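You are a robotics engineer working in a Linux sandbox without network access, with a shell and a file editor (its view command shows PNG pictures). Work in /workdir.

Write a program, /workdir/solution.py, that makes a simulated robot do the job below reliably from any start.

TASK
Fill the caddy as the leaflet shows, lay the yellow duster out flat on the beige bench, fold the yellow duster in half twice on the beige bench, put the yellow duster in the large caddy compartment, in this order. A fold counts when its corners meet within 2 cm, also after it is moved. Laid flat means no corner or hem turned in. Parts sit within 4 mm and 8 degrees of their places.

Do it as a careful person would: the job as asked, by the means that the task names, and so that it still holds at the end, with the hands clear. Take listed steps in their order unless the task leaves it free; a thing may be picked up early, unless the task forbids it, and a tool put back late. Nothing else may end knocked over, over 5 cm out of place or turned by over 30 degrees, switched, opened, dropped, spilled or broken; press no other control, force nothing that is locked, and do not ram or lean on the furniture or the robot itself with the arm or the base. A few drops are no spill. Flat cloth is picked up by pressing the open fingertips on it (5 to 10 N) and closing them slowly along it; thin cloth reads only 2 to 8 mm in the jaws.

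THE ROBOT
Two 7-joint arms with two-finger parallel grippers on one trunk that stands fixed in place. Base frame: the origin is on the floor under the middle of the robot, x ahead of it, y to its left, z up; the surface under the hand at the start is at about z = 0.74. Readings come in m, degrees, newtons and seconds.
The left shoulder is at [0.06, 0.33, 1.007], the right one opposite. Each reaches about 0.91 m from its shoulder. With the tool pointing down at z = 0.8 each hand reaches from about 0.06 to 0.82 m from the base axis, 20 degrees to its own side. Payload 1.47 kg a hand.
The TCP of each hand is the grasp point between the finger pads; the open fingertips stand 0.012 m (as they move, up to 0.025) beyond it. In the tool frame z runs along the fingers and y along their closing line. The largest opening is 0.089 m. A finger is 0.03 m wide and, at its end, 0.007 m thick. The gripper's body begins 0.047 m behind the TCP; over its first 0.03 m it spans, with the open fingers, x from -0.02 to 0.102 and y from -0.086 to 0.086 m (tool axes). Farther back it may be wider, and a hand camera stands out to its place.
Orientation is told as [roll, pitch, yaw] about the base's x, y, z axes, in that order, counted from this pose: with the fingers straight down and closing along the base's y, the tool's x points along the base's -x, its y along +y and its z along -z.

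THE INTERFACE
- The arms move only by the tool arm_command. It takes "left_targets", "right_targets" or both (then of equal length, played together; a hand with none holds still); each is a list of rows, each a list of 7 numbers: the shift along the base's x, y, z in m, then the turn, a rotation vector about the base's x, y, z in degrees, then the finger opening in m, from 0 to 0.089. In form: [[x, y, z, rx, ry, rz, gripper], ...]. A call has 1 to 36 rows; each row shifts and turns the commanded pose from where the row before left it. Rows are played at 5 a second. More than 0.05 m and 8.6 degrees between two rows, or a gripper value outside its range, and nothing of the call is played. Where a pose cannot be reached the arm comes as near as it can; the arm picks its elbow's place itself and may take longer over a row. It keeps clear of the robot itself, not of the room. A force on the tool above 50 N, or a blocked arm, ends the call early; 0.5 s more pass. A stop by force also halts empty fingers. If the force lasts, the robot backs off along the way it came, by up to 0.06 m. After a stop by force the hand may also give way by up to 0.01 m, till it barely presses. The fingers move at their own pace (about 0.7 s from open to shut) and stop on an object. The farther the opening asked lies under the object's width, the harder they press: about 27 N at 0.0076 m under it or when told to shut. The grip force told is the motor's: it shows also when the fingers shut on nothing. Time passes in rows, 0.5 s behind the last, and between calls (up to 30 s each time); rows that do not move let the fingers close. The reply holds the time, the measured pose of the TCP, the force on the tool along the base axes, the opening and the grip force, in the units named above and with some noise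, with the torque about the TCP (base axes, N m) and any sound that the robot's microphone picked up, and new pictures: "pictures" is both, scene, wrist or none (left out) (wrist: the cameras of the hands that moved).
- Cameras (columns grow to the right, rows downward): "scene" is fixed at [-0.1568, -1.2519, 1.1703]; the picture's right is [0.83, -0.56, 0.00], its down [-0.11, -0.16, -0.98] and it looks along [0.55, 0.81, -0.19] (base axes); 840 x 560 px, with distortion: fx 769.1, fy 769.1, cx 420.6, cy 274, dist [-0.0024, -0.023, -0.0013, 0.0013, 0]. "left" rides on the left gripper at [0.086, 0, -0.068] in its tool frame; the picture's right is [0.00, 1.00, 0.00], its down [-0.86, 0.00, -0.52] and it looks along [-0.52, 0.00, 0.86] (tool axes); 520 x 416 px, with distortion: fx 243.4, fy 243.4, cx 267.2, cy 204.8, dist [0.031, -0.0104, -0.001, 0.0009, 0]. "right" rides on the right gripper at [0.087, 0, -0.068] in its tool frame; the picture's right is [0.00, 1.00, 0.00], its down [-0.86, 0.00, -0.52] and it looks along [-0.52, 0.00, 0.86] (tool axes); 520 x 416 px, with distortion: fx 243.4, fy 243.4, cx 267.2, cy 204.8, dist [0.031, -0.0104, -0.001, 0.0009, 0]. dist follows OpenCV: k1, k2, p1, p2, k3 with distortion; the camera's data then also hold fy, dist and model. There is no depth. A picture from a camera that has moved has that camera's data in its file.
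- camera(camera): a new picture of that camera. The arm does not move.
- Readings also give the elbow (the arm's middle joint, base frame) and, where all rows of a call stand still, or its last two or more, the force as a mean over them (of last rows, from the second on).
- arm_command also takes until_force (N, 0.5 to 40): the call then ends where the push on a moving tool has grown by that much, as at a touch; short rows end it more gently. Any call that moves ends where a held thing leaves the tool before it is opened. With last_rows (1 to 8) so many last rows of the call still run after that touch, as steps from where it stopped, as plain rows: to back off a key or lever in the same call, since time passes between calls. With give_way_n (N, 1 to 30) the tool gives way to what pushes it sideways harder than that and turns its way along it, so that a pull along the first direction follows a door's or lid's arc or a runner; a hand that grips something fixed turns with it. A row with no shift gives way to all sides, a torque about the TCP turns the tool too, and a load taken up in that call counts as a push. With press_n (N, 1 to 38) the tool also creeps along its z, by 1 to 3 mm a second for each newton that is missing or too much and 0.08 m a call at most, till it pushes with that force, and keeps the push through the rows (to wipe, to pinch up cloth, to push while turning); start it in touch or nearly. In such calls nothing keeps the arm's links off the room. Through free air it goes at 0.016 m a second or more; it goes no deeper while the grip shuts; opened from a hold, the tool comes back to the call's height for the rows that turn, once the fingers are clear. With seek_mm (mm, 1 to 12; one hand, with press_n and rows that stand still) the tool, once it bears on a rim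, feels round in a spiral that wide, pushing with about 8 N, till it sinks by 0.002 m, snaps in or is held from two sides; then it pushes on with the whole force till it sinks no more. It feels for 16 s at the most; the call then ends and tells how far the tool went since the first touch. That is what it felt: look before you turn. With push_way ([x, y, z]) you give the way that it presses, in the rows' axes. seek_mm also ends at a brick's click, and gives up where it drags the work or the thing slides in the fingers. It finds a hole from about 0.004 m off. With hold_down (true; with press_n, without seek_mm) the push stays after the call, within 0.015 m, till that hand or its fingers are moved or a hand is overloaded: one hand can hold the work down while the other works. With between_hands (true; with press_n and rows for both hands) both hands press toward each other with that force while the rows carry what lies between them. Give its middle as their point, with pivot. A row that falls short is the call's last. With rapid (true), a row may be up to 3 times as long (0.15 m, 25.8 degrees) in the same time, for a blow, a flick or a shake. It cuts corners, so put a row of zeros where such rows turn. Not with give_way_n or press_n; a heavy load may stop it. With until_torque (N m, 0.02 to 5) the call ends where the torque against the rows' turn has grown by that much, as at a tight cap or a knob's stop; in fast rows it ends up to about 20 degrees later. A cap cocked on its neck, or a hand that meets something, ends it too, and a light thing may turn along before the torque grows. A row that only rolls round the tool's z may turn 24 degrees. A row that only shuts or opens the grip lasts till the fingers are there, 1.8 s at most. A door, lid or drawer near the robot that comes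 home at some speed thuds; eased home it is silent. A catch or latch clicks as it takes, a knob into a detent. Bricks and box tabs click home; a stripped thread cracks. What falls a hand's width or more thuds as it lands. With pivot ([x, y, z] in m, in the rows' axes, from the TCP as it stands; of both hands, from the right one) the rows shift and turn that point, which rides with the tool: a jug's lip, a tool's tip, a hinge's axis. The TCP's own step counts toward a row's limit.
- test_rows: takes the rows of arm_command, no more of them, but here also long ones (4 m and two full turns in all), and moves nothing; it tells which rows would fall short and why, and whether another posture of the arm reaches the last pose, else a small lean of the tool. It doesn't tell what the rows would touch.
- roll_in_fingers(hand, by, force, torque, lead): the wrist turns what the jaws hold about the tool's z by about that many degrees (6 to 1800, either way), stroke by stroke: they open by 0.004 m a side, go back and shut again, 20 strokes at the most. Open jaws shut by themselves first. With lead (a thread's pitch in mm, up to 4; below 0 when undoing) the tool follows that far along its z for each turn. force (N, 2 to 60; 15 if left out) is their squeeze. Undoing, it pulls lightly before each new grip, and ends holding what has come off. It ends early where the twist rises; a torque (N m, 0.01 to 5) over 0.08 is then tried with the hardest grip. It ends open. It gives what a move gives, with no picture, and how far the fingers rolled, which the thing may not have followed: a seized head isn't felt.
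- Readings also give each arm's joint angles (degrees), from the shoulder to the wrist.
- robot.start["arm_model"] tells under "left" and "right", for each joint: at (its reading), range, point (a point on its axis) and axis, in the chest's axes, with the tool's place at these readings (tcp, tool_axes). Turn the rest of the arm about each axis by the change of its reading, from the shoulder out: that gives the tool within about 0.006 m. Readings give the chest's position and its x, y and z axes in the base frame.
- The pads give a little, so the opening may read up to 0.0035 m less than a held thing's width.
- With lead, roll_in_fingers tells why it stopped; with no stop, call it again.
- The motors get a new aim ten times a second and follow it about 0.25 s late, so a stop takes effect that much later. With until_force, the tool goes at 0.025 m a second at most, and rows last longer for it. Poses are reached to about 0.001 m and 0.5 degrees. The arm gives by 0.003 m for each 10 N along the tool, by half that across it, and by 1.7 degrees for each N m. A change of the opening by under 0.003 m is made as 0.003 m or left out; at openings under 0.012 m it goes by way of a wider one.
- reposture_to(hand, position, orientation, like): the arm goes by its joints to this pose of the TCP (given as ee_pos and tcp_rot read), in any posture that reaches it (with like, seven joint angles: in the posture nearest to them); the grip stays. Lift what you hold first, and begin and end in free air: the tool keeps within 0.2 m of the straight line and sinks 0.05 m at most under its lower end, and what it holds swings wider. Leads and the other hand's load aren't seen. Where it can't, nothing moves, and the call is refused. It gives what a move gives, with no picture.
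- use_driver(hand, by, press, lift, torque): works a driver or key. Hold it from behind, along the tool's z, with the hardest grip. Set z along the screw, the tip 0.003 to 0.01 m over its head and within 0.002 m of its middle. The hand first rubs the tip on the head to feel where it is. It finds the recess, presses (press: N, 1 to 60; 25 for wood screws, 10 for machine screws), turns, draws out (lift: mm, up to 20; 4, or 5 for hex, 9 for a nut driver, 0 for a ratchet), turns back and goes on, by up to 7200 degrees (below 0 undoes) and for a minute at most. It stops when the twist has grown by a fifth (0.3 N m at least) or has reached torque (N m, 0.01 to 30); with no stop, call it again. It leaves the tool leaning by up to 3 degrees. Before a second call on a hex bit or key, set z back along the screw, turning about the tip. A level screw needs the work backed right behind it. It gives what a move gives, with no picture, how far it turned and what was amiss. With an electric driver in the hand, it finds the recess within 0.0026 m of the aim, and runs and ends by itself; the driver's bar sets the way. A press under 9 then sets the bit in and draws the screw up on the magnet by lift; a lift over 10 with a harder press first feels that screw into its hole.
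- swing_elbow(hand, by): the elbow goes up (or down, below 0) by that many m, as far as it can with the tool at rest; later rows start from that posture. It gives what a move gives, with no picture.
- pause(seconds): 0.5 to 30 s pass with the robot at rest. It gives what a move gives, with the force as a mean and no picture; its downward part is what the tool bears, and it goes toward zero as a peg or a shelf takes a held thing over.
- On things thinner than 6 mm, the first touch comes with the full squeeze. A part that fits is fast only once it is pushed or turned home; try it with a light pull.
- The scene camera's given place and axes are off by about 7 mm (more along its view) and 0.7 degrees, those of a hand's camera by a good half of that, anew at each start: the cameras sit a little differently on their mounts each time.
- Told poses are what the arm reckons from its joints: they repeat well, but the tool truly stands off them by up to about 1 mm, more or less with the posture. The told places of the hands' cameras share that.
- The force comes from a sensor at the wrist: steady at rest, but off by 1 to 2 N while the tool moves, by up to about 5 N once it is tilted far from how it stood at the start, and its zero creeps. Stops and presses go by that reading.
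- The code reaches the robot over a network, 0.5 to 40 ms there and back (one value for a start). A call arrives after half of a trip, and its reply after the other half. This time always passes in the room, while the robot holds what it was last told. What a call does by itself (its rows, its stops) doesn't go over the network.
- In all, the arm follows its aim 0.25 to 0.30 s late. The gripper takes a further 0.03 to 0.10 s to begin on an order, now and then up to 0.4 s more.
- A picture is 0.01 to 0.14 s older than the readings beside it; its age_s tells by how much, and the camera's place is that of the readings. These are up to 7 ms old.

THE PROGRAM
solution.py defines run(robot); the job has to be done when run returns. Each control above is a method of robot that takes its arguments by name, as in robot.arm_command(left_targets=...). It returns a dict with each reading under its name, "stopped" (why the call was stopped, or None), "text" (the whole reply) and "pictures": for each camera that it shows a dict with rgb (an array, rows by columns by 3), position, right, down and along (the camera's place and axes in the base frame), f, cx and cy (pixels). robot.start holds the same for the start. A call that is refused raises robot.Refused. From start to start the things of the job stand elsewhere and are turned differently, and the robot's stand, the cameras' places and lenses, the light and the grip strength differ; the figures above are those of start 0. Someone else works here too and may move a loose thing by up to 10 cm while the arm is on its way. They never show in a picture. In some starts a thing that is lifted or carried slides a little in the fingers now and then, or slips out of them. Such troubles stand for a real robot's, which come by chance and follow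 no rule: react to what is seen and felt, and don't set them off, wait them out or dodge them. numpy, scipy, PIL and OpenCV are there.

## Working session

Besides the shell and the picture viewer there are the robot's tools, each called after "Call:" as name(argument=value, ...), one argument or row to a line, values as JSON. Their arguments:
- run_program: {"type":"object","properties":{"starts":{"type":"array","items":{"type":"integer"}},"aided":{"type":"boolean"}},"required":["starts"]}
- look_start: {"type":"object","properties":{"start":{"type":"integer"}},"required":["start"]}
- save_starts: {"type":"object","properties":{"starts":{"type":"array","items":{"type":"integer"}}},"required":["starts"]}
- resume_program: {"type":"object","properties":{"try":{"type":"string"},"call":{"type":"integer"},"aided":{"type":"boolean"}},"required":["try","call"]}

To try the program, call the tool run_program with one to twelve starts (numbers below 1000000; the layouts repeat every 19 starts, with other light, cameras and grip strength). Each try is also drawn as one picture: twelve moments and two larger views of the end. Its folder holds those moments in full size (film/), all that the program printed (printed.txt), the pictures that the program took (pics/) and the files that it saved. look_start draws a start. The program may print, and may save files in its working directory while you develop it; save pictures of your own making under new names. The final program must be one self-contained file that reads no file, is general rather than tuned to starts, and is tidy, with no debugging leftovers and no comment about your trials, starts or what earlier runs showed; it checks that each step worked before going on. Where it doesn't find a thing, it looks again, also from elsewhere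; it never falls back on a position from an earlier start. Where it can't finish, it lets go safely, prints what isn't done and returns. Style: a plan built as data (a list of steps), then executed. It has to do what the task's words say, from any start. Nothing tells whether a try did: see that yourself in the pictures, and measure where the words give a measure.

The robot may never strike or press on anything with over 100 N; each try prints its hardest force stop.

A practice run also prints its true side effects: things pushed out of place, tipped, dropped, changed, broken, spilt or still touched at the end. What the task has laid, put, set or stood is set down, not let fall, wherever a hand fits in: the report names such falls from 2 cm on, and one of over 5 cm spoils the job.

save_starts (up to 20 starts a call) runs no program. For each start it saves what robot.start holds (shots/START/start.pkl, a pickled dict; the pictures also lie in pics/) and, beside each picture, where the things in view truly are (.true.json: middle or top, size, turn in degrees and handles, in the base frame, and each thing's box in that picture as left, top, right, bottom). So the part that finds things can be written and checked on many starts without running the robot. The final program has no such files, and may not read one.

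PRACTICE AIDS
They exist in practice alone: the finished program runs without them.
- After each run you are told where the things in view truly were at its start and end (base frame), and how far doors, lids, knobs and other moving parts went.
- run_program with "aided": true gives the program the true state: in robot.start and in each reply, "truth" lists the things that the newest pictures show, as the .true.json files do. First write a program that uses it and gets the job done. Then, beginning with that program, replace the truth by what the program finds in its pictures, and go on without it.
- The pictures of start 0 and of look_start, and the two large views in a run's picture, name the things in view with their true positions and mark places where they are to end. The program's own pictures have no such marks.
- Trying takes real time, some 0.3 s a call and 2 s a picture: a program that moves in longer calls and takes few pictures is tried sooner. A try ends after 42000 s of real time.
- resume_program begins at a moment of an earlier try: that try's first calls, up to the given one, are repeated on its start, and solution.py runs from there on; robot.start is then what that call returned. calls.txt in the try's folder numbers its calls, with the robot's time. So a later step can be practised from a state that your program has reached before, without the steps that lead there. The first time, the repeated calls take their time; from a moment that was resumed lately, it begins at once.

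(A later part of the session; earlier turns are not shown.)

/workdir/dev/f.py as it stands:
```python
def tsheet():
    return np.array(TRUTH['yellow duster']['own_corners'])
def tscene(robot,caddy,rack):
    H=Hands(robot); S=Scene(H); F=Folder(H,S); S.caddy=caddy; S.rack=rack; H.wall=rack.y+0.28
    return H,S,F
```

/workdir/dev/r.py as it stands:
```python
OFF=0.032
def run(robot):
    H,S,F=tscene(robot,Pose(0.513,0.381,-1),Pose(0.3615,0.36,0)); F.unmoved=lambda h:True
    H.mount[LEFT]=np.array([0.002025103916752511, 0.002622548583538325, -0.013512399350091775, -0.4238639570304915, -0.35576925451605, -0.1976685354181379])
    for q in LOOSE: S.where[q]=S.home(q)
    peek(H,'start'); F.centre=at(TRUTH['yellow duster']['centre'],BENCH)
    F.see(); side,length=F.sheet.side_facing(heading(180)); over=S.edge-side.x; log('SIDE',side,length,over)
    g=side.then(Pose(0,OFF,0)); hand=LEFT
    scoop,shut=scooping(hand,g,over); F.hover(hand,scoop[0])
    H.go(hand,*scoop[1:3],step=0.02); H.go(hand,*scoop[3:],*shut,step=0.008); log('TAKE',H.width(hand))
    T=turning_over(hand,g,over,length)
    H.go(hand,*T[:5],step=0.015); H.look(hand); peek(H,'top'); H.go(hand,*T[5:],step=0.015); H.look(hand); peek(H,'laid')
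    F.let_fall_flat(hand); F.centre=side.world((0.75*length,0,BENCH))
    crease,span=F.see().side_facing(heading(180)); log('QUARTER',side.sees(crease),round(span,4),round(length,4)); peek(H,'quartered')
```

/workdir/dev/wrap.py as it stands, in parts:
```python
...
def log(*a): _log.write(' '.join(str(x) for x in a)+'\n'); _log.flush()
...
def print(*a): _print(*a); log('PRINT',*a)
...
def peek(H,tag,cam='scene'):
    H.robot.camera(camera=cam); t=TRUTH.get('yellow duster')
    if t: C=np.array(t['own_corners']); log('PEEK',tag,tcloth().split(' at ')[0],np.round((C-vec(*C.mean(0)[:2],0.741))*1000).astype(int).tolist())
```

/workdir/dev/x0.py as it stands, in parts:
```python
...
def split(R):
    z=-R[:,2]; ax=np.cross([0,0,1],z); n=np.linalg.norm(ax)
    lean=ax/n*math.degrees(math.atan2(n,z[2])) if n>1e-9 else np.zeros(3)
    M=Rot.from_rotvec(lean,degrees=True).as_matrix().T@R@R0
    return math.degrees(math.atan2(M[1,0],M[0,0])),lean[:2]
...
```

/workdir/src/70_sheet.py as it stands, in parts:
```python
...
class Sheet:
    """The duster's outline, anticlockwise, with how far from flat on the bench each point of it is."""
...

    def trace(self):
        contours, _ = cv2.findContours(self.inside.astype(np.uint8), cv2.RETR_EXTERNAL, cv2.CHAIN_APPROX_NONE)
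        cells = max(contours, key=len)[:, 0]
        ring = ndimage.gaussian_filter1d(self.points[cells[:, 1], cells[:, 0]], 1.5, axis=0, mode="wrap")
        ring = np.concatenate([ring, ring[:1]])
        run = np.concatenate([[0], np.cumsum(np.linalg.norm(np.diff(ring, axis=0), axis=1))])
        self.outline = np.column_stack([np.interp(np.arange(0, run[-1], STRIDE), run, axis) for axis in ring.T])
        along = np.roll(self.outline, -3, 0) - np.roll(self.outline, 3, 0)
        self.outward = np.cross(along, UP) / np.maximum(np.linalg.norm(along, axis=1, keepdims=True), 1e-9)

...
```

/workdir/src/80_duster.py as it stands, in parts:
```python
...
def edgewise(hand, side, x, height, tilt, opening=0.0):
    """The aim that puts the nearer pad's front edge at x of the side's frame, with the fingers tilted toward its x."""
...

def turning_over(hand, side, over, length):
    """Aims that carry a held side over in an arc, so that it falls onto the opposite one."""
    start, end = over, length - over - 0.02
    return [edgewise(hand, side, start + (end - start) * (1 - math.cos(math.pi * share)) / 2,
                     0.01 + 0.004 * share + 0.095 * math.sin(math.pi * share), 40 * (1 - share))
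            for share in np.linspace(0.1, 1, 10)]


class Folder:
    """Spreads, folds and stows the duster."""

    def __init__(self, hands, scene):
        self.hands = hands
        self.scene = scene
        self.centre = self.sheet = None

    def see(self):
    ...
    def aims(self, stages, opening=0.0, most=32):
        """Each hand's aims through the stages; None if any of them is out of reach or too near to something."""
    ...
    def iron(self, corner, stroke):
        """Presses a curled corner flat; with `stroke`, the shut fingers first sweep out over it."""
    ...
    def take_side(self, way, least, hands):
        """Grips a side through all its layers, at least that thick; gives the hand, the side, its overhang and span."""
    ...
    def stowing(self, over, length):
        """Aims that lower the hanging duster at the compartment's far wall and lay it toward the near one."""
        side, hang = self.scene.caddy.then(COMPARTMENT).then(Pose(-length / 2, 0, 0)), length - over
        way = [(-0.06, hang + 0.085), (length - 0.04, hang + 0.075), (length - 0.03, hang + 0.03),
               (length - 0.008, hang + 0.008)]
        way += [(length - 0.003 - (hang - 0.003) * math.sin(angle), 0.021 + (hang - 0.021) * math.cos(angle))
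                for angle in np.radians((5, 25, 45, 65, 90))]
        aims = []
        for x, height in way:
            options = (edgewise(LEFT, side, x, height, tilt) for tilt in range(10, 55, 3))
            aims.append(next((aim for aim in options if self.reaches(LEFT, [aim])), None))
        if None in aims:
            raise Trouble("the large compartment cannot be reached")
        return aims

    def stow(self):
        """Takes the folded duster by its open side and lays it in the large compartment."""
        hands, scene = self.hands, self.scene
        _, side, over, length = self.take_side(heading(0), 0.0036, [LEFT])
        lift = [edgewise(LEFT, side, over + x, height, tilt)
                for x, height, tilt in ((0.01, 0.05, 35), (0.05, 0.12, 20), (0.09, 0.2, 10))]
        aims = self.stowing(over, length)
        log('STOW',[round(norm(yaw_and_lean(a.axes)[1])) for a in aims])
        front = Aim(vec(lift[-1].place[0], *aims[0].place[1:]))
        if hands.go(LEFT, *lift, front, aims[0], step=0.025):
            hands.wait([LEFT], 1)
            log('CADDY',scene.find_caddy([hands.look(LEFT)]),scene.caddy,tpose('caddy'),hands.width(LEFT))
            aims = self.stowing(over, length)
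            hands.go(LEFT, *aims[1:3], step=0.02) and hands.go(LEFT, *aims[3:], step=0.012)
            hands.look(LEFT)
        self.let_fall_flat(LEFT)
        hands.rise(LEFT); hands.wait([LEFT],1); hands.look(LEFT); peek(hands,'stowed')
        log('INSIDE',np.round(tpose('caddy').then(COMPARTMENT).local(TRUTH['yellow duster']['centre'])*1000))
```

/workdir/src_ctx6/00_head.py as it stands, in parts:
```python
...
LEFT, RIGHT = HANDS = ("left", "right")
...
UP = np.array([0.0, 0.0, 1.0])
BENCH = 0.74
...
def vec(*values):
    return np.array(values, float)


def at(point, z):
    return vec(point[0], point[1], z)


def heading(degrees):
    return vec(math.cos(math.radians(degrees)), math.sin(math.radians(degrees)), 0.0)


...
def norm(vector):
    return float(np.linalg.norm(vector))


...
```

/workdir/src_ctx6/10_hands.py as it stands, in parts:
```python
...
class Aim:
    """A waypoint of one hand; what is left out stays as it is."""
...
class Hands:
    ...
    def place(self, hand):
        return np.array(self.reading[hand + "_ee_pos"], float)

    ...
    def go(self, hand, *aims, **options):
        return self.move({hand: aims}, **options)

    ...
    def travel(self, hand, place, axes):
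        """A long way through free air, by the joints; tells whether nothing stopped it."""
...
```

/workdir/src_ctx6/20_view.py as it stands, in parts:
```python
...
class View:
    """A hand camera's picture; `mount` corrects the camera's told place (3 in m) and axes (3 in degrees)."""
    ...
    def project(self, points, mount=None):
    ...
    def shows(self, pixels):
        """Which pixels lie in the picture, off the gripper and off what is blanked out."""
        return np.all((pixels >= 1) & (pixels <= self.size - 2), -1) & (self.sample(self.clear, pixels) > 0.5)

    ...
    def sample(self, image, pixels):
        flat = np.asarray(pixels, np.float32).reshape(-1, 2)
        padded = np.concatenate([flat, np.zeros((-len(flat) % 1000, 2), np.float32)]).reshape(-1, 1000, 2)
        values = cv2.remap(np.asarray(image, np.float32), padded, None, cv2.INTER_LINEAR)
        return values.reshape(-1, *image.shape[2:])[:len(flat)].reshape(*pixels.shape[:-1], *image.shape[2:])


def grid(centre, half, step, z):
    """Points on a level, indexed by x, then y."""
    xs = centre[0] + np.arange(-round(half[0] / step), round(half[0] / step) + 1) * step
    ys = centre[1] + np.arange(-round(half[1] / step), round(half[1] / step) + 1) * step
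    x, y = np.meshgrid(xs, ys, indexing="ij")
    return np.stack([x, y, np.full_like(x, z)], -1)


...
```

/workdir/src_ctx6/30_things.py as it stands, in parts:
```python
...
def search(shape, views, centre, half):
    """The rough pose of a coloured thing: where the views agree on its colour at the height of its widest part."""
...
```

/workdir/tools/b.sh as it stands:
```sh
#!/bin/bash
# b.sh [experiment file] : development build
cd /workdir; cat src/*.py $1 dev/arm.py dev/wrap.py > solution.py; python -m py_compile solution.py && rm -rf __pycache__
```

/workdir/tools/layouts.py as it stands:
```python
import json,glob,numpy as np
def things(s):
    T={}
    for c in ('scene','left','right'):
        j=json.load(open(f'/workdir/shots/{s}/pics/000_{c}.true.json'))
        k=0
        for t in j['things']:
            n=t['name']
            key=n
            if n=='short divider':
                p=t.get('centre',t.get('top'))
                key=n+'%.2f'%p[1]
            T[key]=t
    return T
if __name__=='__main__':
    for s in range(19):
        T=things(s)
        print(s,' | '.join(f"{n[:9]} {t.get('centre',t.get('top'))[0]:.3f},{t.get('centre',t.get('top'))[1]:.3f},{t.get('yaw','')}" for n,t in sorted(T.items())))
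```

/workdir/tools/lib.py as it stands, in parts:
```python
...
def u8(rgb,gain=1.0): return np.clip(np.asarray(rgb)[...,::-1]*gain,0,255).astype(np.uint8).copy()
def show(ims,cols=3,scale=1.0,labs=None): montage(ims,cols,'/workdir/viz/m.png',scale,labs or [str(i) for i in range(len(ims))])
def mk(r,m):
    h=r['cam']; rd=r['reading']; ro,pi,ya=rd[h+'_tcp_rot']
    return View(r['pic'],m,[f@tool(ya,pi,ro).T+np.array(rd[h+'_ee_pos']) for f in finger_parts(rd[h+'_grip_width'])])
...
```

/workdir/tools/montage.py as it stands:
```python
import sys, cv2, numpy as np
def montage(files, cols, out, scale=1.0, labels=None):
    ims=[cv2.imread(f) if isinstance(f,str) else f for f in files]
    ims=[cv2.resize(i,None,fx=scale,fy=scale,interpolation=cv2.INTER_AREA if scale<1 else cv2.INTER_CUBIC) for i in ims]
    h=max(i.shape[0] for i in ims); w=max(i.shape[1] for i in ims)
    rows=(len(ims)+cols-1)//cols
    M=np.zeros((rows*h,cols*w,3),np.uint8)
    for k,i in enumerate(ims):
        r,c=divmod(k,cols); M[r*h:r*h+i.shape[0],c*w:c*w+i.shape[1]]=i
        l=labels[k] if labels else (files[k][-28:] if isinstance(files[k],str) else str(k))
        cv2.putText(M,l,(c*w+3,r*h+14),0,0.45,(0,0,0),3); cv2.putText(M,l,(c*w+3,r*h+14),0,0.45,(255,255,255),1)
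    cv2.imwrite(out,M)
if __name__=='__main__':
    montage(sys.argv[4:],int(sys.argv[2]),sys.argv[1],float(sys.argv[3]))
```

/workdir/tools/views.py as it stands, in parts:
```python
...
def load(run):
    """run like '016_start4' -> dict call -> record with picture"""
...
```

View /workdir/viz/m.png

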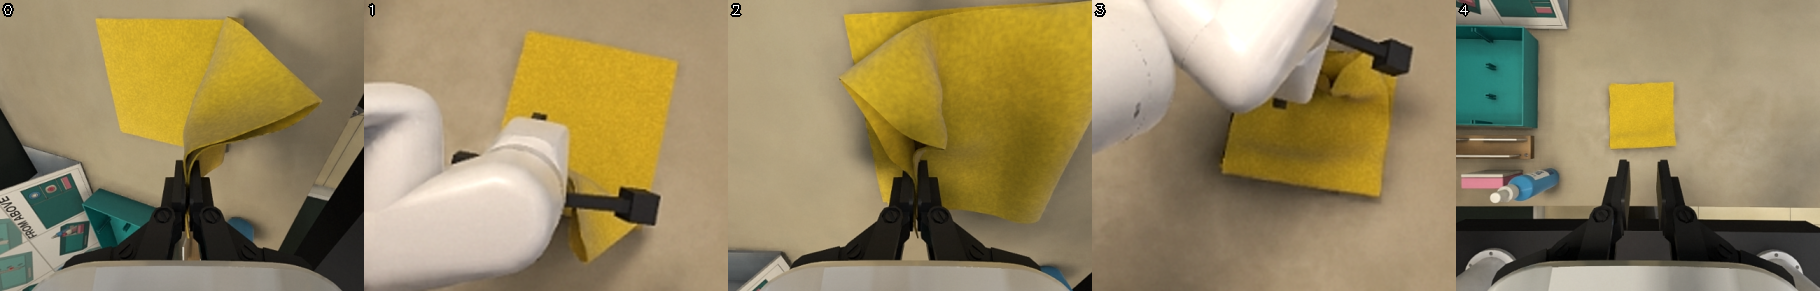

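```bash
cd /workdir && ls -d runs/04[0-5]*; for r in runs/04[3-5]_*; do echo == $r; grep -E '^(PEEK|TAKE|SLIDE|INSIDE|PRINT|STOW)' $r/log.txt | cut -c1-170; done; ls dev
```

```text
runs/040_start1
runs/041_start1
runs/042_start1
runs/043_start1
runs/044_start1
runs/045_start1
== runs/043_start1
PEEK turned open 0.52 top 0.756 gaps [303, 8, 301, 10, 308, 296] [[154, -18, 2], [-147, 20, 6], [-152, 20, 0], [146, -23, 0]]
PEEK slid open 0.51 top 0.756 gaps [304, 8, 301, 10, 309, 296] [[155, 1, 2], [-149, 2, 6], [-154, 2, 0], [147, -5, 0]]
PEEK taken open 0.5 top 0.768 gaps [298, 10, 299, 10, 307, 290] [[153, 2, 2], [-144, 2, 25], [-153, -1, 21], [145, -3, 0]]
PEEK mid open 0.32 top 0.871 gaps [196, 15, 205, 9, 210, 192] [[81, 3, 2], [-70, 1, 127], [-85, -1, 130], [74, -3, 0]]
PEEK laid open 0.24 top 0.786 gaps [34, 38, 48, 9, 50, 36] [[6, 8, 2], [15, -10, 30], [-18, 0, 45], [-1, 2, 0]]
PEEK free open 0.27 top 0.76 gaps [21, 4, 26, 9, 18, 28] [[-8, 2, 2], [13, -1, 0], [10, 2, 2], [-15, -3, 0]]
== runs/044_start1
PEEK laid open 0.25 top 0.782 gaps [34, 44, 55, 10, 61, 34] [[14, 8, 2], [12, -8, 32], [-31, -3, 41], [6, 2, 0]]
PEEK free open 0.27 top 0.761 gaps [14, 4, 20, 9, 13, 20] [[-4, 3, 2], [9, -1, 0], [8, -1, 4], [-11, -2, 0]]
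PEEK turned open 0.27 top 0.76 gaps [13, 4, 19, 9, 12, 19] [[4, -3, 2], [-8, 1, 0], [-7, 0, 4], [11, 3, 0]]
== runs/045_start1
PEEK slid open 0.27 top 0.76 gaps [12, 4, 20, 10, 12, 19] [[4, -3, 1], [-8, 1, 0], [-8, 1, 4], [12, 3, 0]]
PEEK taken open 0.25 top 0.777 gaps [14, 19, 31, 12, 21, 23] [[2, -3, 15], [-10, 2, 22], [3, 0, 36], [6, 3, 5]]
PEEK hang open 0.07 top 1.097 gaps [14, 22, 36, 14, 24, 22] [[-1, -4, 339], [-6, 0, 352], [16, 0, 356], [-9, 3, 330]]
PEEK over open 0.08 top 0.929 gaps [15, 22, 35, 14, 24, 22] [[0, -4, 171], [-6, 0, 184], [16, 1, 188], [-8, 3, 162]]
PEEK laid open 0.24 top 0.792 gaps [9, 37, 45, 10, 40, 17] [[-9, -2, 32], [-9, 1, 40], [26, 0, 51], [-9, 3, 23]]
PEEK free open 0.27 top 0.76 gaps [6, 5, 7, 6, 3, 9] [[1, -2, 6], [-5, 2, 6], [-1, 0, 8], [5, 2, 4]]
arm.py
e.py
explore_base.py
f.py
r.py
wrap.py
x0.py
```

```bash
cd /workdir && python - <<'E'
p='src/80_duster.py'; s=open(p).read()
a=s.index('def turning_over'); b=s.index('class Folder')
s=s[:a]+'''def turning_over(hand, side, over, length):
    """Aims that carry a held side over in a low arc, in which the cloth's own curve keeps its corners up."""
    end = length - over - 0.02
    way = [(over + 0.01, 0.028, 28), (over + 0.03, 0.048, 12), (over + 0.06, 0.06, 0), (end - 0.11, 0.055, 0),
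           (end - 0.03, 0.04, 0), (end - 0.008, 0.027, 0), (end, 0.014, 0)]
    return [edgewise(hand, side, *stage) for stage in way]


'''+s[b:]
open(p,'w').write(s)
E
sed -i 's/^OFF=.*/OFF=0.0/; s/T\[:5\]/T[:3]/; s/T\[5:\]/T[3:]/' dev/r.py; tools/b.sh "dev/f.py dev/r.py"
cat > tools/q.py <<'E'
# q.py RUN k0 k1 : hand and cropped scene pictures
exec(open('/workdir/tools/lib.py').read())
ims=[]
for a in sys.argv[1:]:
    run,idx=a.split(':'); d=load(run); ns=list(d)
    for k in eval('['+idx+']'):
        r=d[ns[k]]; im=u8(r['pic']['rgb'],1.1)
        if r['cam']=='scene':
            t=[t for t in r['truth'] if t['name']=='yellow duster'][0]
            v=View(r['pic'],np.zeros(6),[]); cx,cy=v.project(np.array(t['centre'])).astype(int); cy=min(max(cy,80),480); cx=min(max(cx,100),740); im=cv2.resize(im[cy-80:cy+80,cx-100:cx+100],(520,416),interpolation=cv2.INTER_CUBIC)
        ims.append(im)
show(ims,min(len(ims),5),0.7)
E
```

```text
(no output)
```

Call:
resume_program(
  try="052_start17",
  call=161,
  aided=true,
)

```text
start 17: the program ran to its end; ended at 362 s after 42 calls; force stops 0; side effects: none; picture: runs/055_start17/film.png
truly, at the start (base frame, m): caddy middle [0.513, 0.381, 0.765], turned -91.0 degrees; long divider middle [0.344, 0.36, 0.765], turned -90.0 degrees; short divider middle [0.379, 0.426, 0.765], turned -90.0 degrees; short divider middle [0.379, 0.294, 0.765], turned -90.0 degrees; glass spray bottle middle [0.29, 0.2, 0.816], turned 93.0 degrees; cream cleaner bottle middle [0.282, 0.455, 0.811], turned 11.0 degrees; pink sponge middle [0.294, 0.306, 0.77], turned -90.0 degrees; yellow duster middle [0.421, -0.046, 0.754], its own corners [[0.487, 0.004, 0.741], [0.531, -0.067, 0.748], [0.316, -0.07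, 0.741], [0.348, 0.083, 0.741]], 41% lying open; beige bench top [0.53, -0.33, 0.74], turned -90.0 degrees; large caddy compartment top [0.514, 0.435, 0.743], turned -91.0 degrees; leaflet middle [0.736, 0.365, 0.873], turned -90.0 degrees
truly, at the end (base frame, m): caddy middle [0.513, 0.381, 0.765], turned -91.0 degrees; long divider middle [0.344, 0.36, 0.765], turned -90.0 degrees; short divider middle [0.379, 0.426, 0.765], turned -90.0 degrees; short divider middle [0.379, 0.294, 0.765], turned -90.0 degrees; glass spray bottle middle [0.29, 0.2, 0.816], turned 93.0 degrees; pink sponge middle [0.294, 0.306, 0.77], turned -90.0 degrees; yellow duster middle [0.437, -0.019, 0.744], its own corners [[0.511, 0.054, 0.741], [0.499, 0.053, 0.751], [0.503, 0.055, 0.744], [0.506, 0.055, 0.743]], 27% lying open; beige bench top [0.53, -0.33, 0.74], turned -90.0 degrees
```

```bash
cd /workdir && grep -E '^(PEEK|SEE|SIDE|TAKE|QUA|PRINT)' runs/055_start17/log.txt | cut -c1-200 | tail -6; python tools/q.py 055_start17:6,7,8,9,10
```

```text
TAKE 0.0028
PEEK top open 0.41 top 0.824 gaps [274, 42, 237, 5, 243, 269] [[124, 7, 0], [-139, -18, 74], [-104, 4, 83], [119, 8, 2]]
PEEK laid open 0.27 top 0.785 gaps [60, 22, 40, 5, 44, 56] [[16, 5, 0], [-19, -15, 44], [-9, 3, 36], [11, 6, 2]]
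SEE 0.262 True 0.0034 [152. 153. 152. 154.] [5. 1. 2. 8.] [2. 3. 4. 3.] open 0.27 top 0.76 gaps [16, 8, 3, 5, 9, 11] at [0.505 0.054] z [0, 10, 3, 2]
QUARTER (158.3,-3.2,1.32) 0.1518 0.3082
PEEK quartered open 0.27 top 0.76 gaps [16, 8, 3, 5, 9, 11] [[6, 0, 0], [-6, -1, 10], [-2, 1, 3], [1, 1, 2]]
```

View /workdir/viz/m.png

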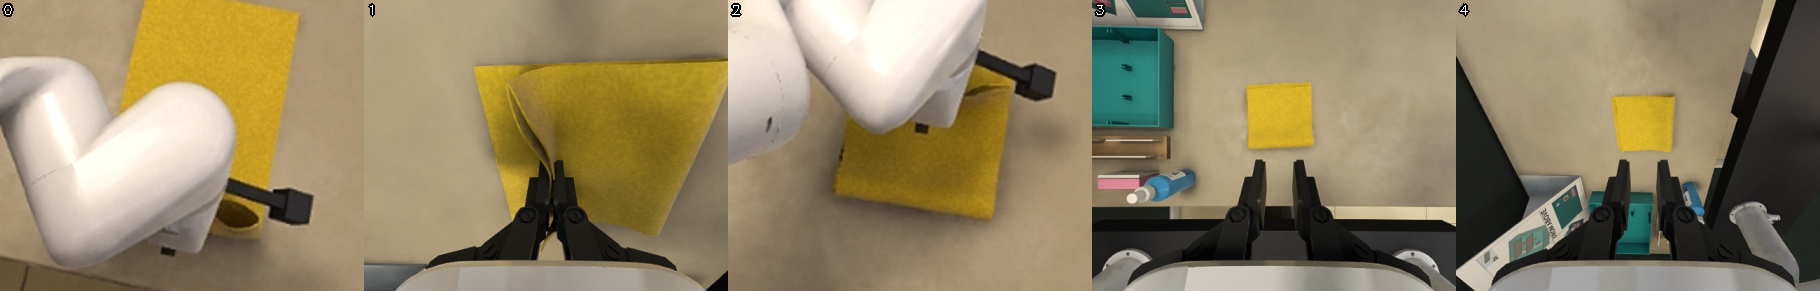

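```bash
cd /workdir && python - <<'E'
p='src/80_duster.py'; s=open(p).read()
s=s.replace("end = length - over - 0.02\n","end = length - over - 0.012\n")
s=s.replace("self.take_side(heading(0), 0.0036, [LEFT])","self.take_side(heading(180), 0.0036, [LEFT])")
s=s.replace('''        way = [(-0.06, hang + 0.085), (length - 0.04, hang + 0.075), (length - 0.03, hang + 0.03),
               (length - 0.008, hang + 0.008)]
        way += [(length - 0.003 - (hang - 0.003) * math.sin(angle), 0.021 + (hang - 0.021) * math.cos(angle))
                for angle in np.radians((5, 25, 45, 65, 90))]
''','''        way = [(-0.06, hang + 0.185), (length - 0.04, hang + 0.075), (length - 0.02, hang + 0.04),
               (length + 0.012, hang + 0.012)]
        way += [(length + 0.008 - (hang + 0.002) * math.sin(angle), 0.021 + (hang - 0.021) * math.cos(angle))
                for angle in np.radians((8, 25, 45, 65, 90))]
''')
s=s.replace("(0.09, 0.2, 10))]","(0.09, 0.3, 10))]")
s=s.replace('''            hands.go(LEFT, *aims[1:3], step=0.02) and hands.go(LEFT, *aims[3:], step=0.012)
''','''            peek(hands,'hang'); hands.go(LEFT, *aims[1:3], step=0.02) and hands.go(LEFT, *aims[3:], step=0.012); peek(hands,'down')
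''')
open(p,'w').write(s)
E
sed -i 's/^OFF=.*/OFF=0.014/' dev/r.py; cat >> dev/r.py <<'E'
    F.iron(max(F.sheet.corners,key=lambda c:c[0]+c[1]),False); peek(H,'pressed'); F.stow()
E
tools/b.sh "dev/f.py dev/r.py"
```

```text
(no output)
```

Call:
resume_program(
  try="052_start17",
  call=161,
  aided=true,
)

```text
start 17: the program ran to its end; ended at 431 s after 85 calls; force stops 0; side effects: none; picture: runs/056_start17/film.png
truly, at the start (base frame, m): caddy middle [0.513, 0.381, 0.765], turned -91.0 degrees; long divider middle [0.344, 0.36, 0.765], turned -90.0 degrees; short divider middle [0.379, 0.426, 0.765], turned -90.0 degrees; short divider middle [0.379, 0.294, 0.765], turned -90.0 degrees; glass spray bottle middle [0.29, 0.2, 0.816], turned 93.0 degrees; cream cleaner bottle middle [0.282, 0.455, 0.811], turned 11.0 degrees; pink sponge middle [0.294, 0.306, 0.77], turned -90.0 degrees; yellow duster middle [0.421, -0.046, 0.754], its own corners [[0.487, 0.004, 0.741], [0.531, -0.067, 0.748], [0.316, -0.07, 0.741], [0.348, 0.083, 0.741]], 41% lying open; beige bench top [0.53, -0.33, 0.74], turned -90.0 degrees; large caddy compartment top [0.514, 0.435, 0.743], turned -91.0 degrees; leaflet middle [0.736, 0.365, 0.873], turned -90.0 degrees
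truly, at the end (base frame, m): caddy middle [0.513, 0.381, 0.765], turned -91.0 degrees; long divider middle [0.346, 0.36, 0.765], turned -90.0 degrees; short divider middle [0.379, 0.426, 0.765], turned -90.0 degrees; short divider middle [0.379, 0.294, 0.765], turned -90.0 degrees; glass spray bottle middle [0.29, 0.2, 0.816], turned 93.0 degrees; cream cleaner bottle middle [0.282, 0.455, 0.811], turned 11.0 degrees; pink sponge middle [0.278, 0.301, 0.77], turned -78.0 degrees; yellow duster middle [0.319, 0.342, 0.784], its own corners [[0.282, 0.362, 0.741], [0.35, 0.389, 0.792], [0.333, 0.379, 0.741], [0.311, 0.353, 0.741]], 14% lying open; beige bench top [0.53, -0.33, 0.74], turned -90.0 degrees; large caddy compartment top [0.514, 0.435, 0.743], turned -91.0 degrees
```

```bash
cd /workdir && grep -E '^(PEEK|SIDE|TAKE|QUA|PRINT|INS)' runs/056_start17/log.txt | cut -c1-200 | tail -14; python tools/q.py 056_start17:-7,-6,-5,-3,-2
```

```text
PEEK start open 0.52 top 0.747 gaps [306, 2, 301, 6, 307, 300] [[155, 1, 0], [-151, -3, -2], [-152, -1, -1], [149, 2, 2]]
SIDE (204.2,-24.0,0.54) 0.30811992902027224 0.025812809137780973
TAKE 0.0028
PEEK top open 0.41 top 0.825 gaps [264, 37, 228, 7, 235, 258] [[119, 5, 0], [-132, -15, 79], [-100, 3, 84], [113, 7, 2]]
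PEEK laid open 0.26 top 0.781 gaps [77, 46, 40, 5, 44, 73] [[22, 7, 0], [-40, -16, 40], [3, 1, 39], [17, 8, 2]]
QUARTER (160.0,-0.6,0.08) 0.1507 0.3081
PEEK quartered open 0.27 top 0.76 gaps [11, 9, 6, 5, 3, 9] [[2, -1, 0], [-2, 0, 10], [3, 0, 3], [-3, 0, 1]]
PEEK pressed open 0.27 top 0.76 gaps [10, 8, 5, 5, 3, 8] [[2, -1, 0], [-3, 0, 9], [2, 0, 3], [-3, 0, 1]]
SIDE (364.2,-23.1,0.62) 0.1507 -0.1342
SIDE (204.9,21.3,-0.02) 0.1516 0.0251
PEEK edge open 0.26 top 0.76 gaps [9, 7, 6, 5, 3, 7] [[2, -1, 0], [-2, 0, 8], [3, 0, 3], [-3, 1, 1]]
TAKE left 0.006 22.6
PEEK stowed open 0.14 top 0.877 gaps [89, 55, 34, 30, 54, 74] [[-37, -9, 0], [31, 18, 51], [14, 8, 0], [-8, -18, 0]]
INSIDE [-193.  -96.  784.]
```

View /workdir/viz/m.png

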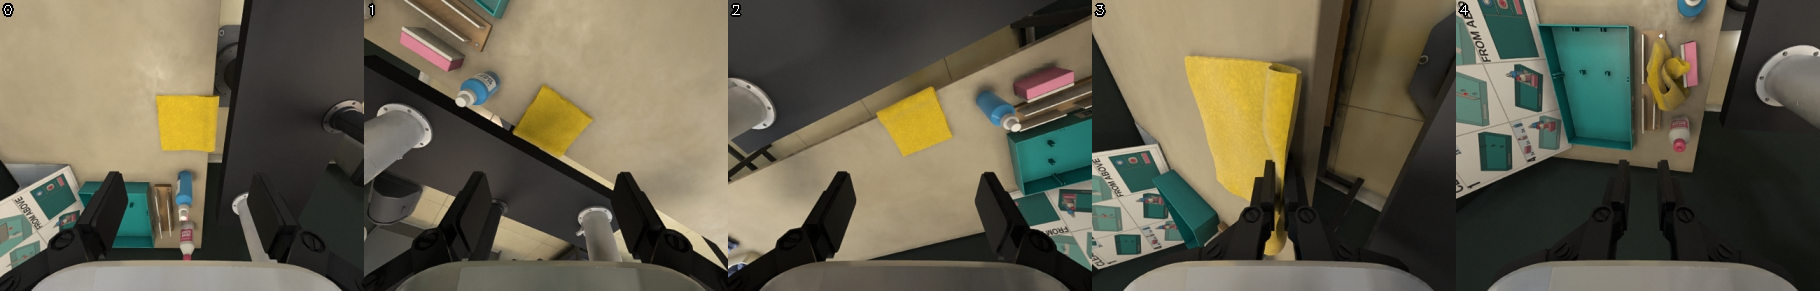

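```bash
cd /workdir && grep -A7 '^STOW' runs/056_start17/log.txt | cut -c1-420
```

```text
STOW [10, 10, 10, 10, 10, 10, 10, 10, 10]
  #80 427s/216 stow l:[0.3171 0.341 1.0732] [-9.9 -0.1 89.8] F[0.5 0. 0.2] T[-0.01 0.04 0.01] w0.006 j[53, -66, -28, 140, -31, 93, -56] the left forearm leant on something, up to 33 N hardest press of base, trunk or arm so far: 32 N stops so far: 1 stopped in row 29 (left hand): the arm was blocked; the commanded pose is now the measured one
  #81 429s/221 grip<let_fall_flat<stow l:[0.3172 0.3411 1.0732] [-9.9 -0.1 89.8] F[0.6 0.1 0.3] T[0.  0.08 0.01] w0.0207 j[53, -66, -28, 140, -31, 93, -56] hardest press of base, trunk or arm so far: 32 N stops so far: 1
  #82 430s/222 let_fall_flat<stow l:[0.3171 0.3408 1.1229] [-9.9 -0.1 89.8] F[0.3 0.3 0.1] T[-0.03 0.03 0. ] w0.0207 j[54, -61, -25, 131, -28, 98, -57] hardest press of base, trunk or arm so far: 32 N stops so far: 1
  #83 431s/223 wait<stow l:[0.3172 0.3409 1.1227] [-9.9 -0.1 89.8] F[0.3 0.1 0. ] T[-0.01 0.02 0.01] w0.0207 j[54, -61, -25, 131, -28, 98, -57] hardest press of base, trunk or arm so far: 32 N stops so far: 1
  #84 camera left stow
  #85 camera scene peek<stow
PEEK stowed open 0.14 top 0.877 gaps [89, 55, 34, 30, 54, 74] [[-37, -9, 0], [31, 18, 51], [14, 8, 0], [-8, -18, 0]]
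```

```bash
cd /workdir && python - <<'E'
p='src/80_duster.py'; s=open(p).read()
s=s.replace('''        front = Aim(vec(lift[-1].place[0], *aims[0].place[1:]))
        if hands.go(LEFT, *lift, front, aims[0], step=0.025):
''','''        if hands.go(LEFT, *lift, step=0.025) and hands.travel(LEFT, aims[0].place, aims[0].axes):
''')
s=s.replace("way = [(-0.06, hang + 0.185), (length","way = [(0.0, hang + 0.185), (length")
open(p,'w').write(s)
E
grep -E 'take_side<stow|peek<take_side' runs/056_start17/log.txt | cut -c1-60; tail -12 runs/056_start17/calls.txt | tr '\n' ';'; sed -i '/^    peek(H,.start.)/,/^    crease,span/d; s/^    F.iron(max.*/    peek(H,"start"); F.centre=at(TRUTH["yellow duster"]["centre"],BENCH); F.see(); F.stow()/' dev/r.py; cat dev/r.py; tools/b.sh "dev/f.py dev/r.py"
```

```text
  #73 camera scene peek<take_side<stow
  #77 416s/173 take_side<stow l:[0.2498 0.0215 0.7416] [-30.
  #78 420s/187 take_side<stow l:[0.2179 0.0208 0.7701] [-39.
  #79 camera left take_side<stow
235 409.1 s reposture_to;236 413.0 s reposture_to;237 413.9 s arm_command;238 416.1 s arm_command;239 420.2 s arm_command;240 420.2 s camera;241 427.3 s arm_command;242 428.7 s arm_command;243 430.2 s arm_command;244 431.0 s arm_command;245 431.0 s camera;246 431.1 s camera;OFF=0.014
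def run(robot):
    H,S,F=tscene(robot,Pose(0.513,0.381,-1),Pose(0.3615,0.36,0)); F.unmoved=lambda h:True
    H.mount[LEFT]=np.array([0.002025103916752511, 0.002622548583538325, -0.013512399350091775, -0.4238639570304915, -0.35576925451605, -0.1976685354181379])
    for q in LOOSE: S.where[q]=S.home(q)
    peek(H,"start"); F.centre=at(TRUTH["yellow duster"]["centre"],BENCH); F.see(); F.stow()
```

Call:
resume_program(
  try="056_start17",
  call=233,
  aided=true,
)

```text
start 17: the program ran to its end; ended at 461 s after 36 calls; force stops 0; side effects: none; picture: runs/057_start17/film.png
truly, at the start (base frame, m): caddy middle [0.513, 0.381, 0.765], turned -91.0 degrees; long divider middle [0.344, 0.36, 0.765], turned -90.0 degrees; short divider middle [0.379, 0.426, 0.765], turned -90.0 degrees; short divider middle [0.379, 0.294, 0.765], turned -90.0 degrees; glass spray bottle middle [0.29, 0.2, 0.816], turned 93.0 degrees; cream cleaner bottle middle [0.282, 0.455, 0.811], turned 11.0 degrees; pink sponge middle [0.294, 0.306, 0.77], turned -90.0 degrees; yellow duster middle [0.421, -0.046, 0.754], its own corners [[0.487, 0.004, 0.741], [0.531, -0.067, 0.748], [0.316, -0.07, 0.741], [0.348, 0.083, 0.741]], 41% lying open; beige bench top [0.53, -0.33, 0.74], turned -90.0 degrees; large caddy compartment top [0.514, 0.435, 0.743], turned -91.0 degrees; leaflet middle [0.736, 0.365, 0.873], turned -90.0 degrees
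truly, at the end (base frame, m): caddy middle [0.513, 0.381, 0.765], turned -91.0 degrees; long divider middle [0.344, 0.36, 0.765], turned -90.0 degrees; short divider middle [0.379, 0.426, 0.765], turned -90.0 degrees; short divider middle [0.379, 0.294, 0.765], turned -90.0 degrees; glass spray bottle middle [0.29, 0.2, 0.816], turned 93.0 degrees; cream cleaner bottle middle [0.282, 0.455, 0.811], turned 11.0 degrees; pink sponge middle [0.294, 0.306, 0.77], turned -90.0 degrees; yellow duster middle [0.509, 0.436, 0.748], its own corners [[0.573, 0.509, 0.745], [0.581, 0.507, 0.752], [0.586, 0.506, 0.747], [0.58, 0.504, 0.745]], 27% lying open; beige bench top [0.53, -0.33, 0.74], turned -90.0 degrees; large caddy compartment top [0.514, 0.435, 0.743], turned -91.0 degrees; leaflet middle [0.736, 0.365, 0.873], turned -90.0 degrees
```

```bash
cd /workdir && grep -E '^(PEEK|SIDE|TAKE|QUA|PRINT|INS|CADDY)' runs/057_start17/log.txt | cut -c1-200 | tail -14; python tools/q.py 057_start17:-6,-5,-4,-3,-2
```

```text
PEEK start open 0.26 top 0.76 gaps [9, 7, 6, 5, 3, 7] [[2, -1, 0], [-2, 0, 8], [3, 0, 3], [-3, 1, 1]]
SIDE (205.0,21.1,0.11) 0.1516 0.025
PEEK edge open 0.26 top 0.76 gaps [9, 7, 6, 5, 3, 7] [[2, -1, 0], [-2, 0, 8], [3, 0, 3], [-3, 1, 1]]
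TAKE left 0.0064 18.6
CADDY True (512.3,379.6,-0.89) (513.0,381.0,-1.00) 0.006
PEEK hang open 0.07 top 1.076 gaps [42, 22, 14, 9, 23, 33] [[-18, -2, 182], [23, 0, 189], [4, 4, 179], [-9, -1, 181]]
PEEK down open 0.22 top 0.786 gaps [12, 6, 7, 9, 13, 8] [[-8, 3, 4], [2, 1, 11], [5, 0, 6], [-1, -2, 4]]
PEEK stowed open 0.27 top 0.763 gaps [11, 7, 7, 9, 13, 8] [[-7, 3, 4], [1, 1, 11], [6, 0, 6], [0, -2, 4]]
INSIDE [ -5.   1. 748.]
```

View /workdir/viz/m.png

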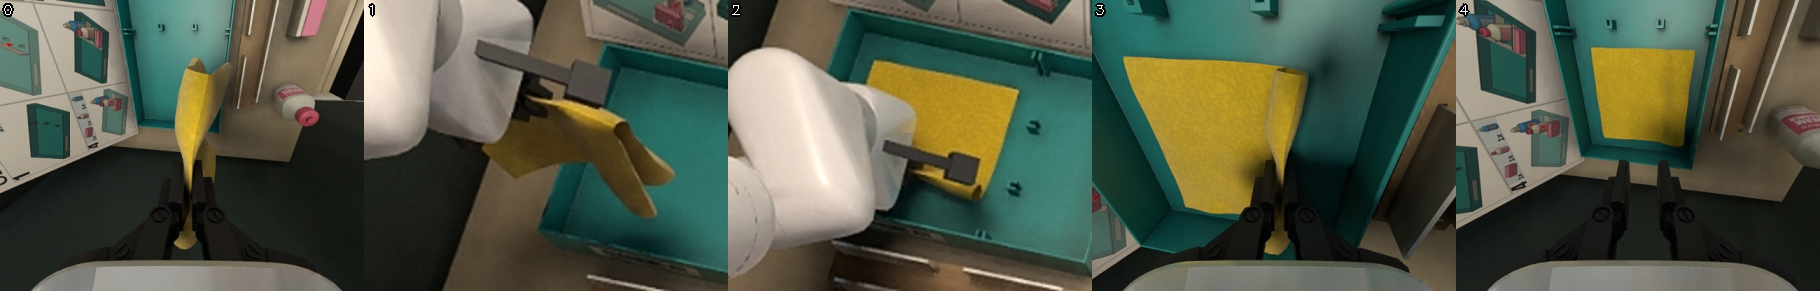

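```bash
cd /workdir && cat > tools/lines.py <<'E'
exec(open('/workdir/tools/lib.py').read())
import re
def sees(run):
    d=load(run); log=open(f'runs/{run}/log.txt').read(); m=re.search(r'MOUNT (.*)',log)
    if not m: m=re.search(r'MOUNT (.*)',open('runs/052_start17/log.txt').read())
    mount=np.array(eval(m.group(1))); rs=[r for r in d.values() if r['tag'].startswith('look_from<see') ]
    out=[]
    for k in range(0,len(rs)-3,4):
        g=rs[k:k+4]; t=[t for t in g[0]['truth'] if t['name']=='yellow duster']
        if t: out.append((g,[mk(r,mount) for r in g],t[0]))
    return out
def gaps(t):
    C=np.array(t['own_corners']); return sorted(round(norm(C[i]-C[j])*1000) for i,j in ((0,1),(1,2),(2,3),(3,0),(0,2),(1,3)))
if __name__=='__main__':
    ims=[];labs=[]
    for a in sys.argv[1:]:
        run,ks=a.split(':'); S=sees(run)
        for k in eval('['+ks+']'):
            g,views,t=S[k]; sh=Sheet(views,at(t['centre'],BENCH)); P=grid(sh.centre,(0.1,0.1),0.001,BENCH+0.006)
            for v in views:
                L=np.log(v.sample(v.smooth[...,:2].mean(2),v.project(P))+1).astype(np.float32)
                c=L-np.median(L[70:130,70:130]); ims.append(cv2.cvtColor(np.clip(128+c*500,0,255).astype(np.uint8),cv2.COLOR_GRAY2BGR)); labs.append(f"{run[:3]}_{run[9:]} {gaps(t)[-1]}")
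    show(ims,8,1.1,labs)
E
python tools/lines.py 052_start13:-1,-3 052_start0:-1 052_start5:-1 056_start17:1 046_start3:-1 046_start5:-1 046_start6:-1; cat src/20_view.py
```

```text
# ---------------------------------------------------------------- pictures

class View:
    """A hand camera's picture; `mount` corrects the camera's told place (3 in m) and axes (3 in degrees)."""

    def __init__(self, picture, mount, fingers):
        self.picture = picture
        self.mount = mount
        self.rgb = np.asarray(picture["rgb"], np.float32)
        self.focal = vec(picture["f"], picture.get("fy", picture["f"]))
        self.middle = vec(picture["cx"], picture["cy"])
        self.dist = np.asarray(picture.get("dist", np.zeros(5)), float)
        self.size = vec(self.rgb.shape[1], self.rgb.shape[0])
        self.smooth = cv2.GaussianBlur(self.rgb, (0, 0), 0.8)
        self.light = self.smooth.mean(2)
        self.fingers = fingers
        self.blank([])

    def frame(self, mount=None):
        mount = self.mount if mount is None else mount
        axes = np.column_stack([self.picture[key] for key in ("right", "down", "along")])
        return self.picture["position"] + axes @ mount[:3], axes @ turn(mount[3:])

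    @property
    def eye(self):
        return self.frame()[0]

    def project(self, points, mount=None):
        eye, axes = self.frame(mount)
        seen = (np.asarray(points) - eye) @ axes
        depth = np.maximum(seen[..., 2], 1e-3)
        x, y = np.clip(seen[..., 0] / depth, -2, 2), np.clip(seen[..., 1] / depth, -2, 2)
        k1, k2, p1, p2, k3 = self.dist
        r2 = np.minimum(x * x + y * y, 3.0)
        gain = 1 + r2 * (k1 + r2 * (k2 + r2 * k3))
        bent = np.stack([x * gain + 2 * p1 * x * y + p2 * (r2 + 2 * x * x),
                         y * gain + 2 * p2 * x * y + p1 * (r2 + 2 * y * y)], -1)
        return bent * self.focal + self.middle

    def rays(self, pixels):
        matrix = np.array([[self.focal[0], 0, self.middle[0]], [0, self.focal[1], self.middle[1]], [0, 0, 1]])
        flat = cv2.undistortPoints(np.asarray(pixels, float).reshape(-1, 1, 2), matrix, self.dist)[:, 0]
        return np.column_stack([flat, np.ones(len(flat))]) @ self.frame()[1].T

    def on_level(self, pixels, z):
        rays, eye = self.rays(pixels), self.eye
        return eye + rays * ((z - eye[2]) / np.minimum(rays[:, 2], -1e-3))[:, None]

    def silhouette(self, bodies, margin):
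        """The pixels that the bodies, each given by its points, cover or come near."""
        image = np.zeros(self.light.shape, np.uint8)
        for points in bodies:
            hull = cv2.convexHull(np.rint(self.project(points)).astype(np.int32))
            cv2.fillConvexPoly(image, hull, 1)
            cv2.polylines(image, [hull], True, 1, 2 * margin)
        return image > 0

    def blank(self, bodies):
        """Marks the gripper and the bodies as hiding what lies behind them."""
        self.clear = ~(self.silhouette(self.fingers, 7) | self.silhouette(bodies, 3))
        self.clear[int(0.89 * self.size[1]):] = False
        return self

    def without(self, bodies):
        return copy.copy(self).blank(bodies)

    def shows(self, pixels):
        """Which pixels lie in the picture, off the gripper and off what is blanked out."""
        return np.all((pixels >= 1) & (pixels <= self.size - 2), -1) & (self.sample(self.clear, pixels) > 0.5)

    def share(self, colour):
        """For each pixel, from 0 to 1, how surely it has the colour."""
        return np.clip((self.smooth @ colour / (self.light + 12) - 0.1) / 0.14, 0, 1)

    def sample(self, image, pixels):
        flat = np.asarray(pixels, np.float32).reshape(-1, 2)
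        padded = np.concatenate([flat, np.zeros((-len(flat) % 1000, 2), np.float32)]).reshape(-1, 1000, 2)
        values = cv2.remap(np.asarray(image, np.float32), padded, None, cv2.INTER_LINEAR)
        return values.reshape(-1, *image.shape[2:])[:len(flat)].reshape(*pixels.shape[:-1], *image.shape[2:])


def grid(centre, half, step, z):
    """Points on a level, indexed by x, then y."""
    xs = centre[0] + np.arange(-round(half[0] / step), round(half[0] / step) + 1) * step
    ys = centre[1] + np.arange(-round(half[1] / step), round(half[1] / step) + 1) * step
    x, y = np.meshgrid(xs, ys, indexing="ij")
    return np.stack([x, y, np.full_like(x, z)], -1)


def peak(profiles):
    """Where each row of values is highest, between the samples, and how high."""
    rows = np.arange(len(profiles))
    best = np.clip(np.argmax(profiles, 1), 1, profiles.shape[1] - 2)
    low, top, high = (profiles[rows, best + k] for k in (-1, 0, 1))
    return best + np.clip((low - high) / np.minimum(2 * (low + high - 2 * top), -1e-6), -1, 1), top
```

View /workdir/viz/m.png

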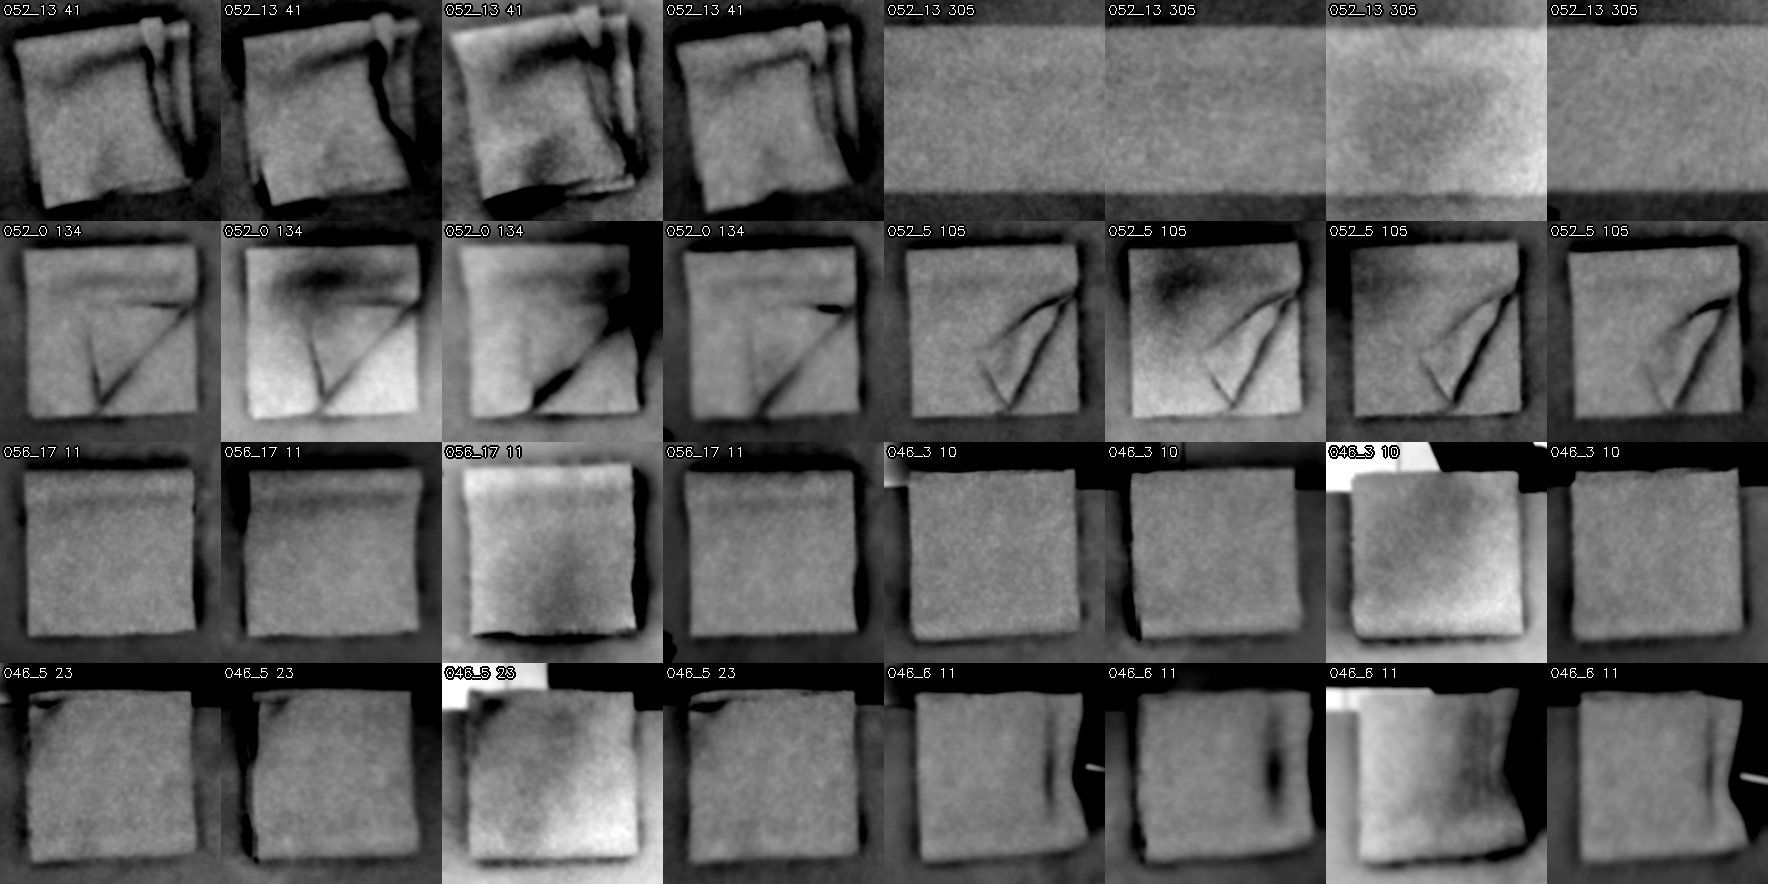

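```bash
cd /workdir && python - <<'E'
p='src/70_sheet.py'; s=open(p).read()
s=s.replace('''    def trace(self):''','''    def ruffled(self, views):
        """The area of the thin shadows that a turned-in hem or corner throws on the duster's top."""
        inner, depths = ndimage.binary_erosion(self.inside, iterations=9), []
        nearest = tuple(ndimage.distance_transform_edt(~ndimage.binary_erosion(self.inside, iterations=5),
                                                       return_distances=False, return_indices=True))
        for view in views:
            pixels = view.project(self.points + UP * 0.005)
            light = ndimage.gaussian_filter(np.log(view.sample(view.light, pixels) + 1)[nearest], 1.5)
            depths.append(np.where(view.shows(pixels), ndimage.black_tophat(light, 17), 0))
        self.dbg=np.median(depths,0)*inner
        return (np.median(depths, 0)[inner] > 0.05).sum() * 1e-6

    def trace(self):''')
open(p,'w').write(s)
E
cat > /tmp/c7.py <<'E'
__name__='x'
exec(open('/workdir/tools/lines.py').read())
for run in ['052_start%d'%k for k in (0,1,5,8,13,17)]+['046_start%d'%k for k in (3,5,6)]+['054_start17','055_start17','056_start17']:
    L=[]
    for g,views,t in sees(run):
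        if t['lies_open']<0.3 or 0.49<t['lies_open']<0.54 or t['lies_open']>0.97:
            sh=Sheet(views,at(t['centre'],BENCH)); a=sh.ruffled(views); G=gaps(t)
            L.append(f"{t['lies_open']}:g{G[-1] if t['lies_open']<0.3 else G[1]}:{a*1e6:.0f}/{sh.dbg.max():.2f}")
    print(run,*L)
E
python /tmp/c7.py
```

```text
052_start0 0.99:g298:0/0.03 0.99:g304:0/0.03 0.53:g6:0/0.03 0.53:g6:0/0.03 0.27:g134:1055/0.15
052_start1 0.99:g304:0/0.03 0.51:g5:0/0.03 0.53:g6:0/0.03 0.26:g109:2377/0.21
052_start5 1.0:g304:0/0.03 0.52:g8:0/0.03 0.51:g7:0/0.04 0.27:g105:2029/0.21
052_start8 1.0:g299:0/0.03 1.0:g301:0/0.04 1.0:g302:0/0.03 0.51:g4:0/0.03 0.52:g4:0/0.03 0.52:g4:0/0.03 0.51:g4:0/0.03 0.27:g120:1960/0.19
052_start13 1.0:g296:0/0.04 1.0:g301:0/0.04 0.99:g304:0/0.04 0.52:g41:0/0.04 0.52:g40:0/0.05 0.26:g41:2227/0.18
052_start17 0.99:g304:0/0.03 1.0:g306:0/0.03 0.52:g6:0/0.03 0.52:g6:0/0.03 0.27:g131:2335/0.35
046_start3 1.0:g301:0/0.03 0.5:g5:0/0.04 0.52:g5:0/0.03 0.27:g9:0/0.05 0.27:g10:0/0.04
046_start5 1.0:g298:0/0.04 0.5:g2:0/0.04 0.51:g2:0/0.04 0.26:g21:124/0.08 0.27:g23:329/0.24
046_start6 1.0:g302:0/0.03 0.52:g10:0/0.03 0.52:g9:0/0.03 0.27:g10:0/0.04 0.25:g11:15/0.05
054_start17 0.52:g6:0/0.03 0.26:g18:0/0.04
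055_start17 0.52:g6:0/0.03 0.27:g16:0/0.04
056_start17 0.52:g6:0/0.03 0.27:g11:13/0.05 0.26:g9:0/0.04
```

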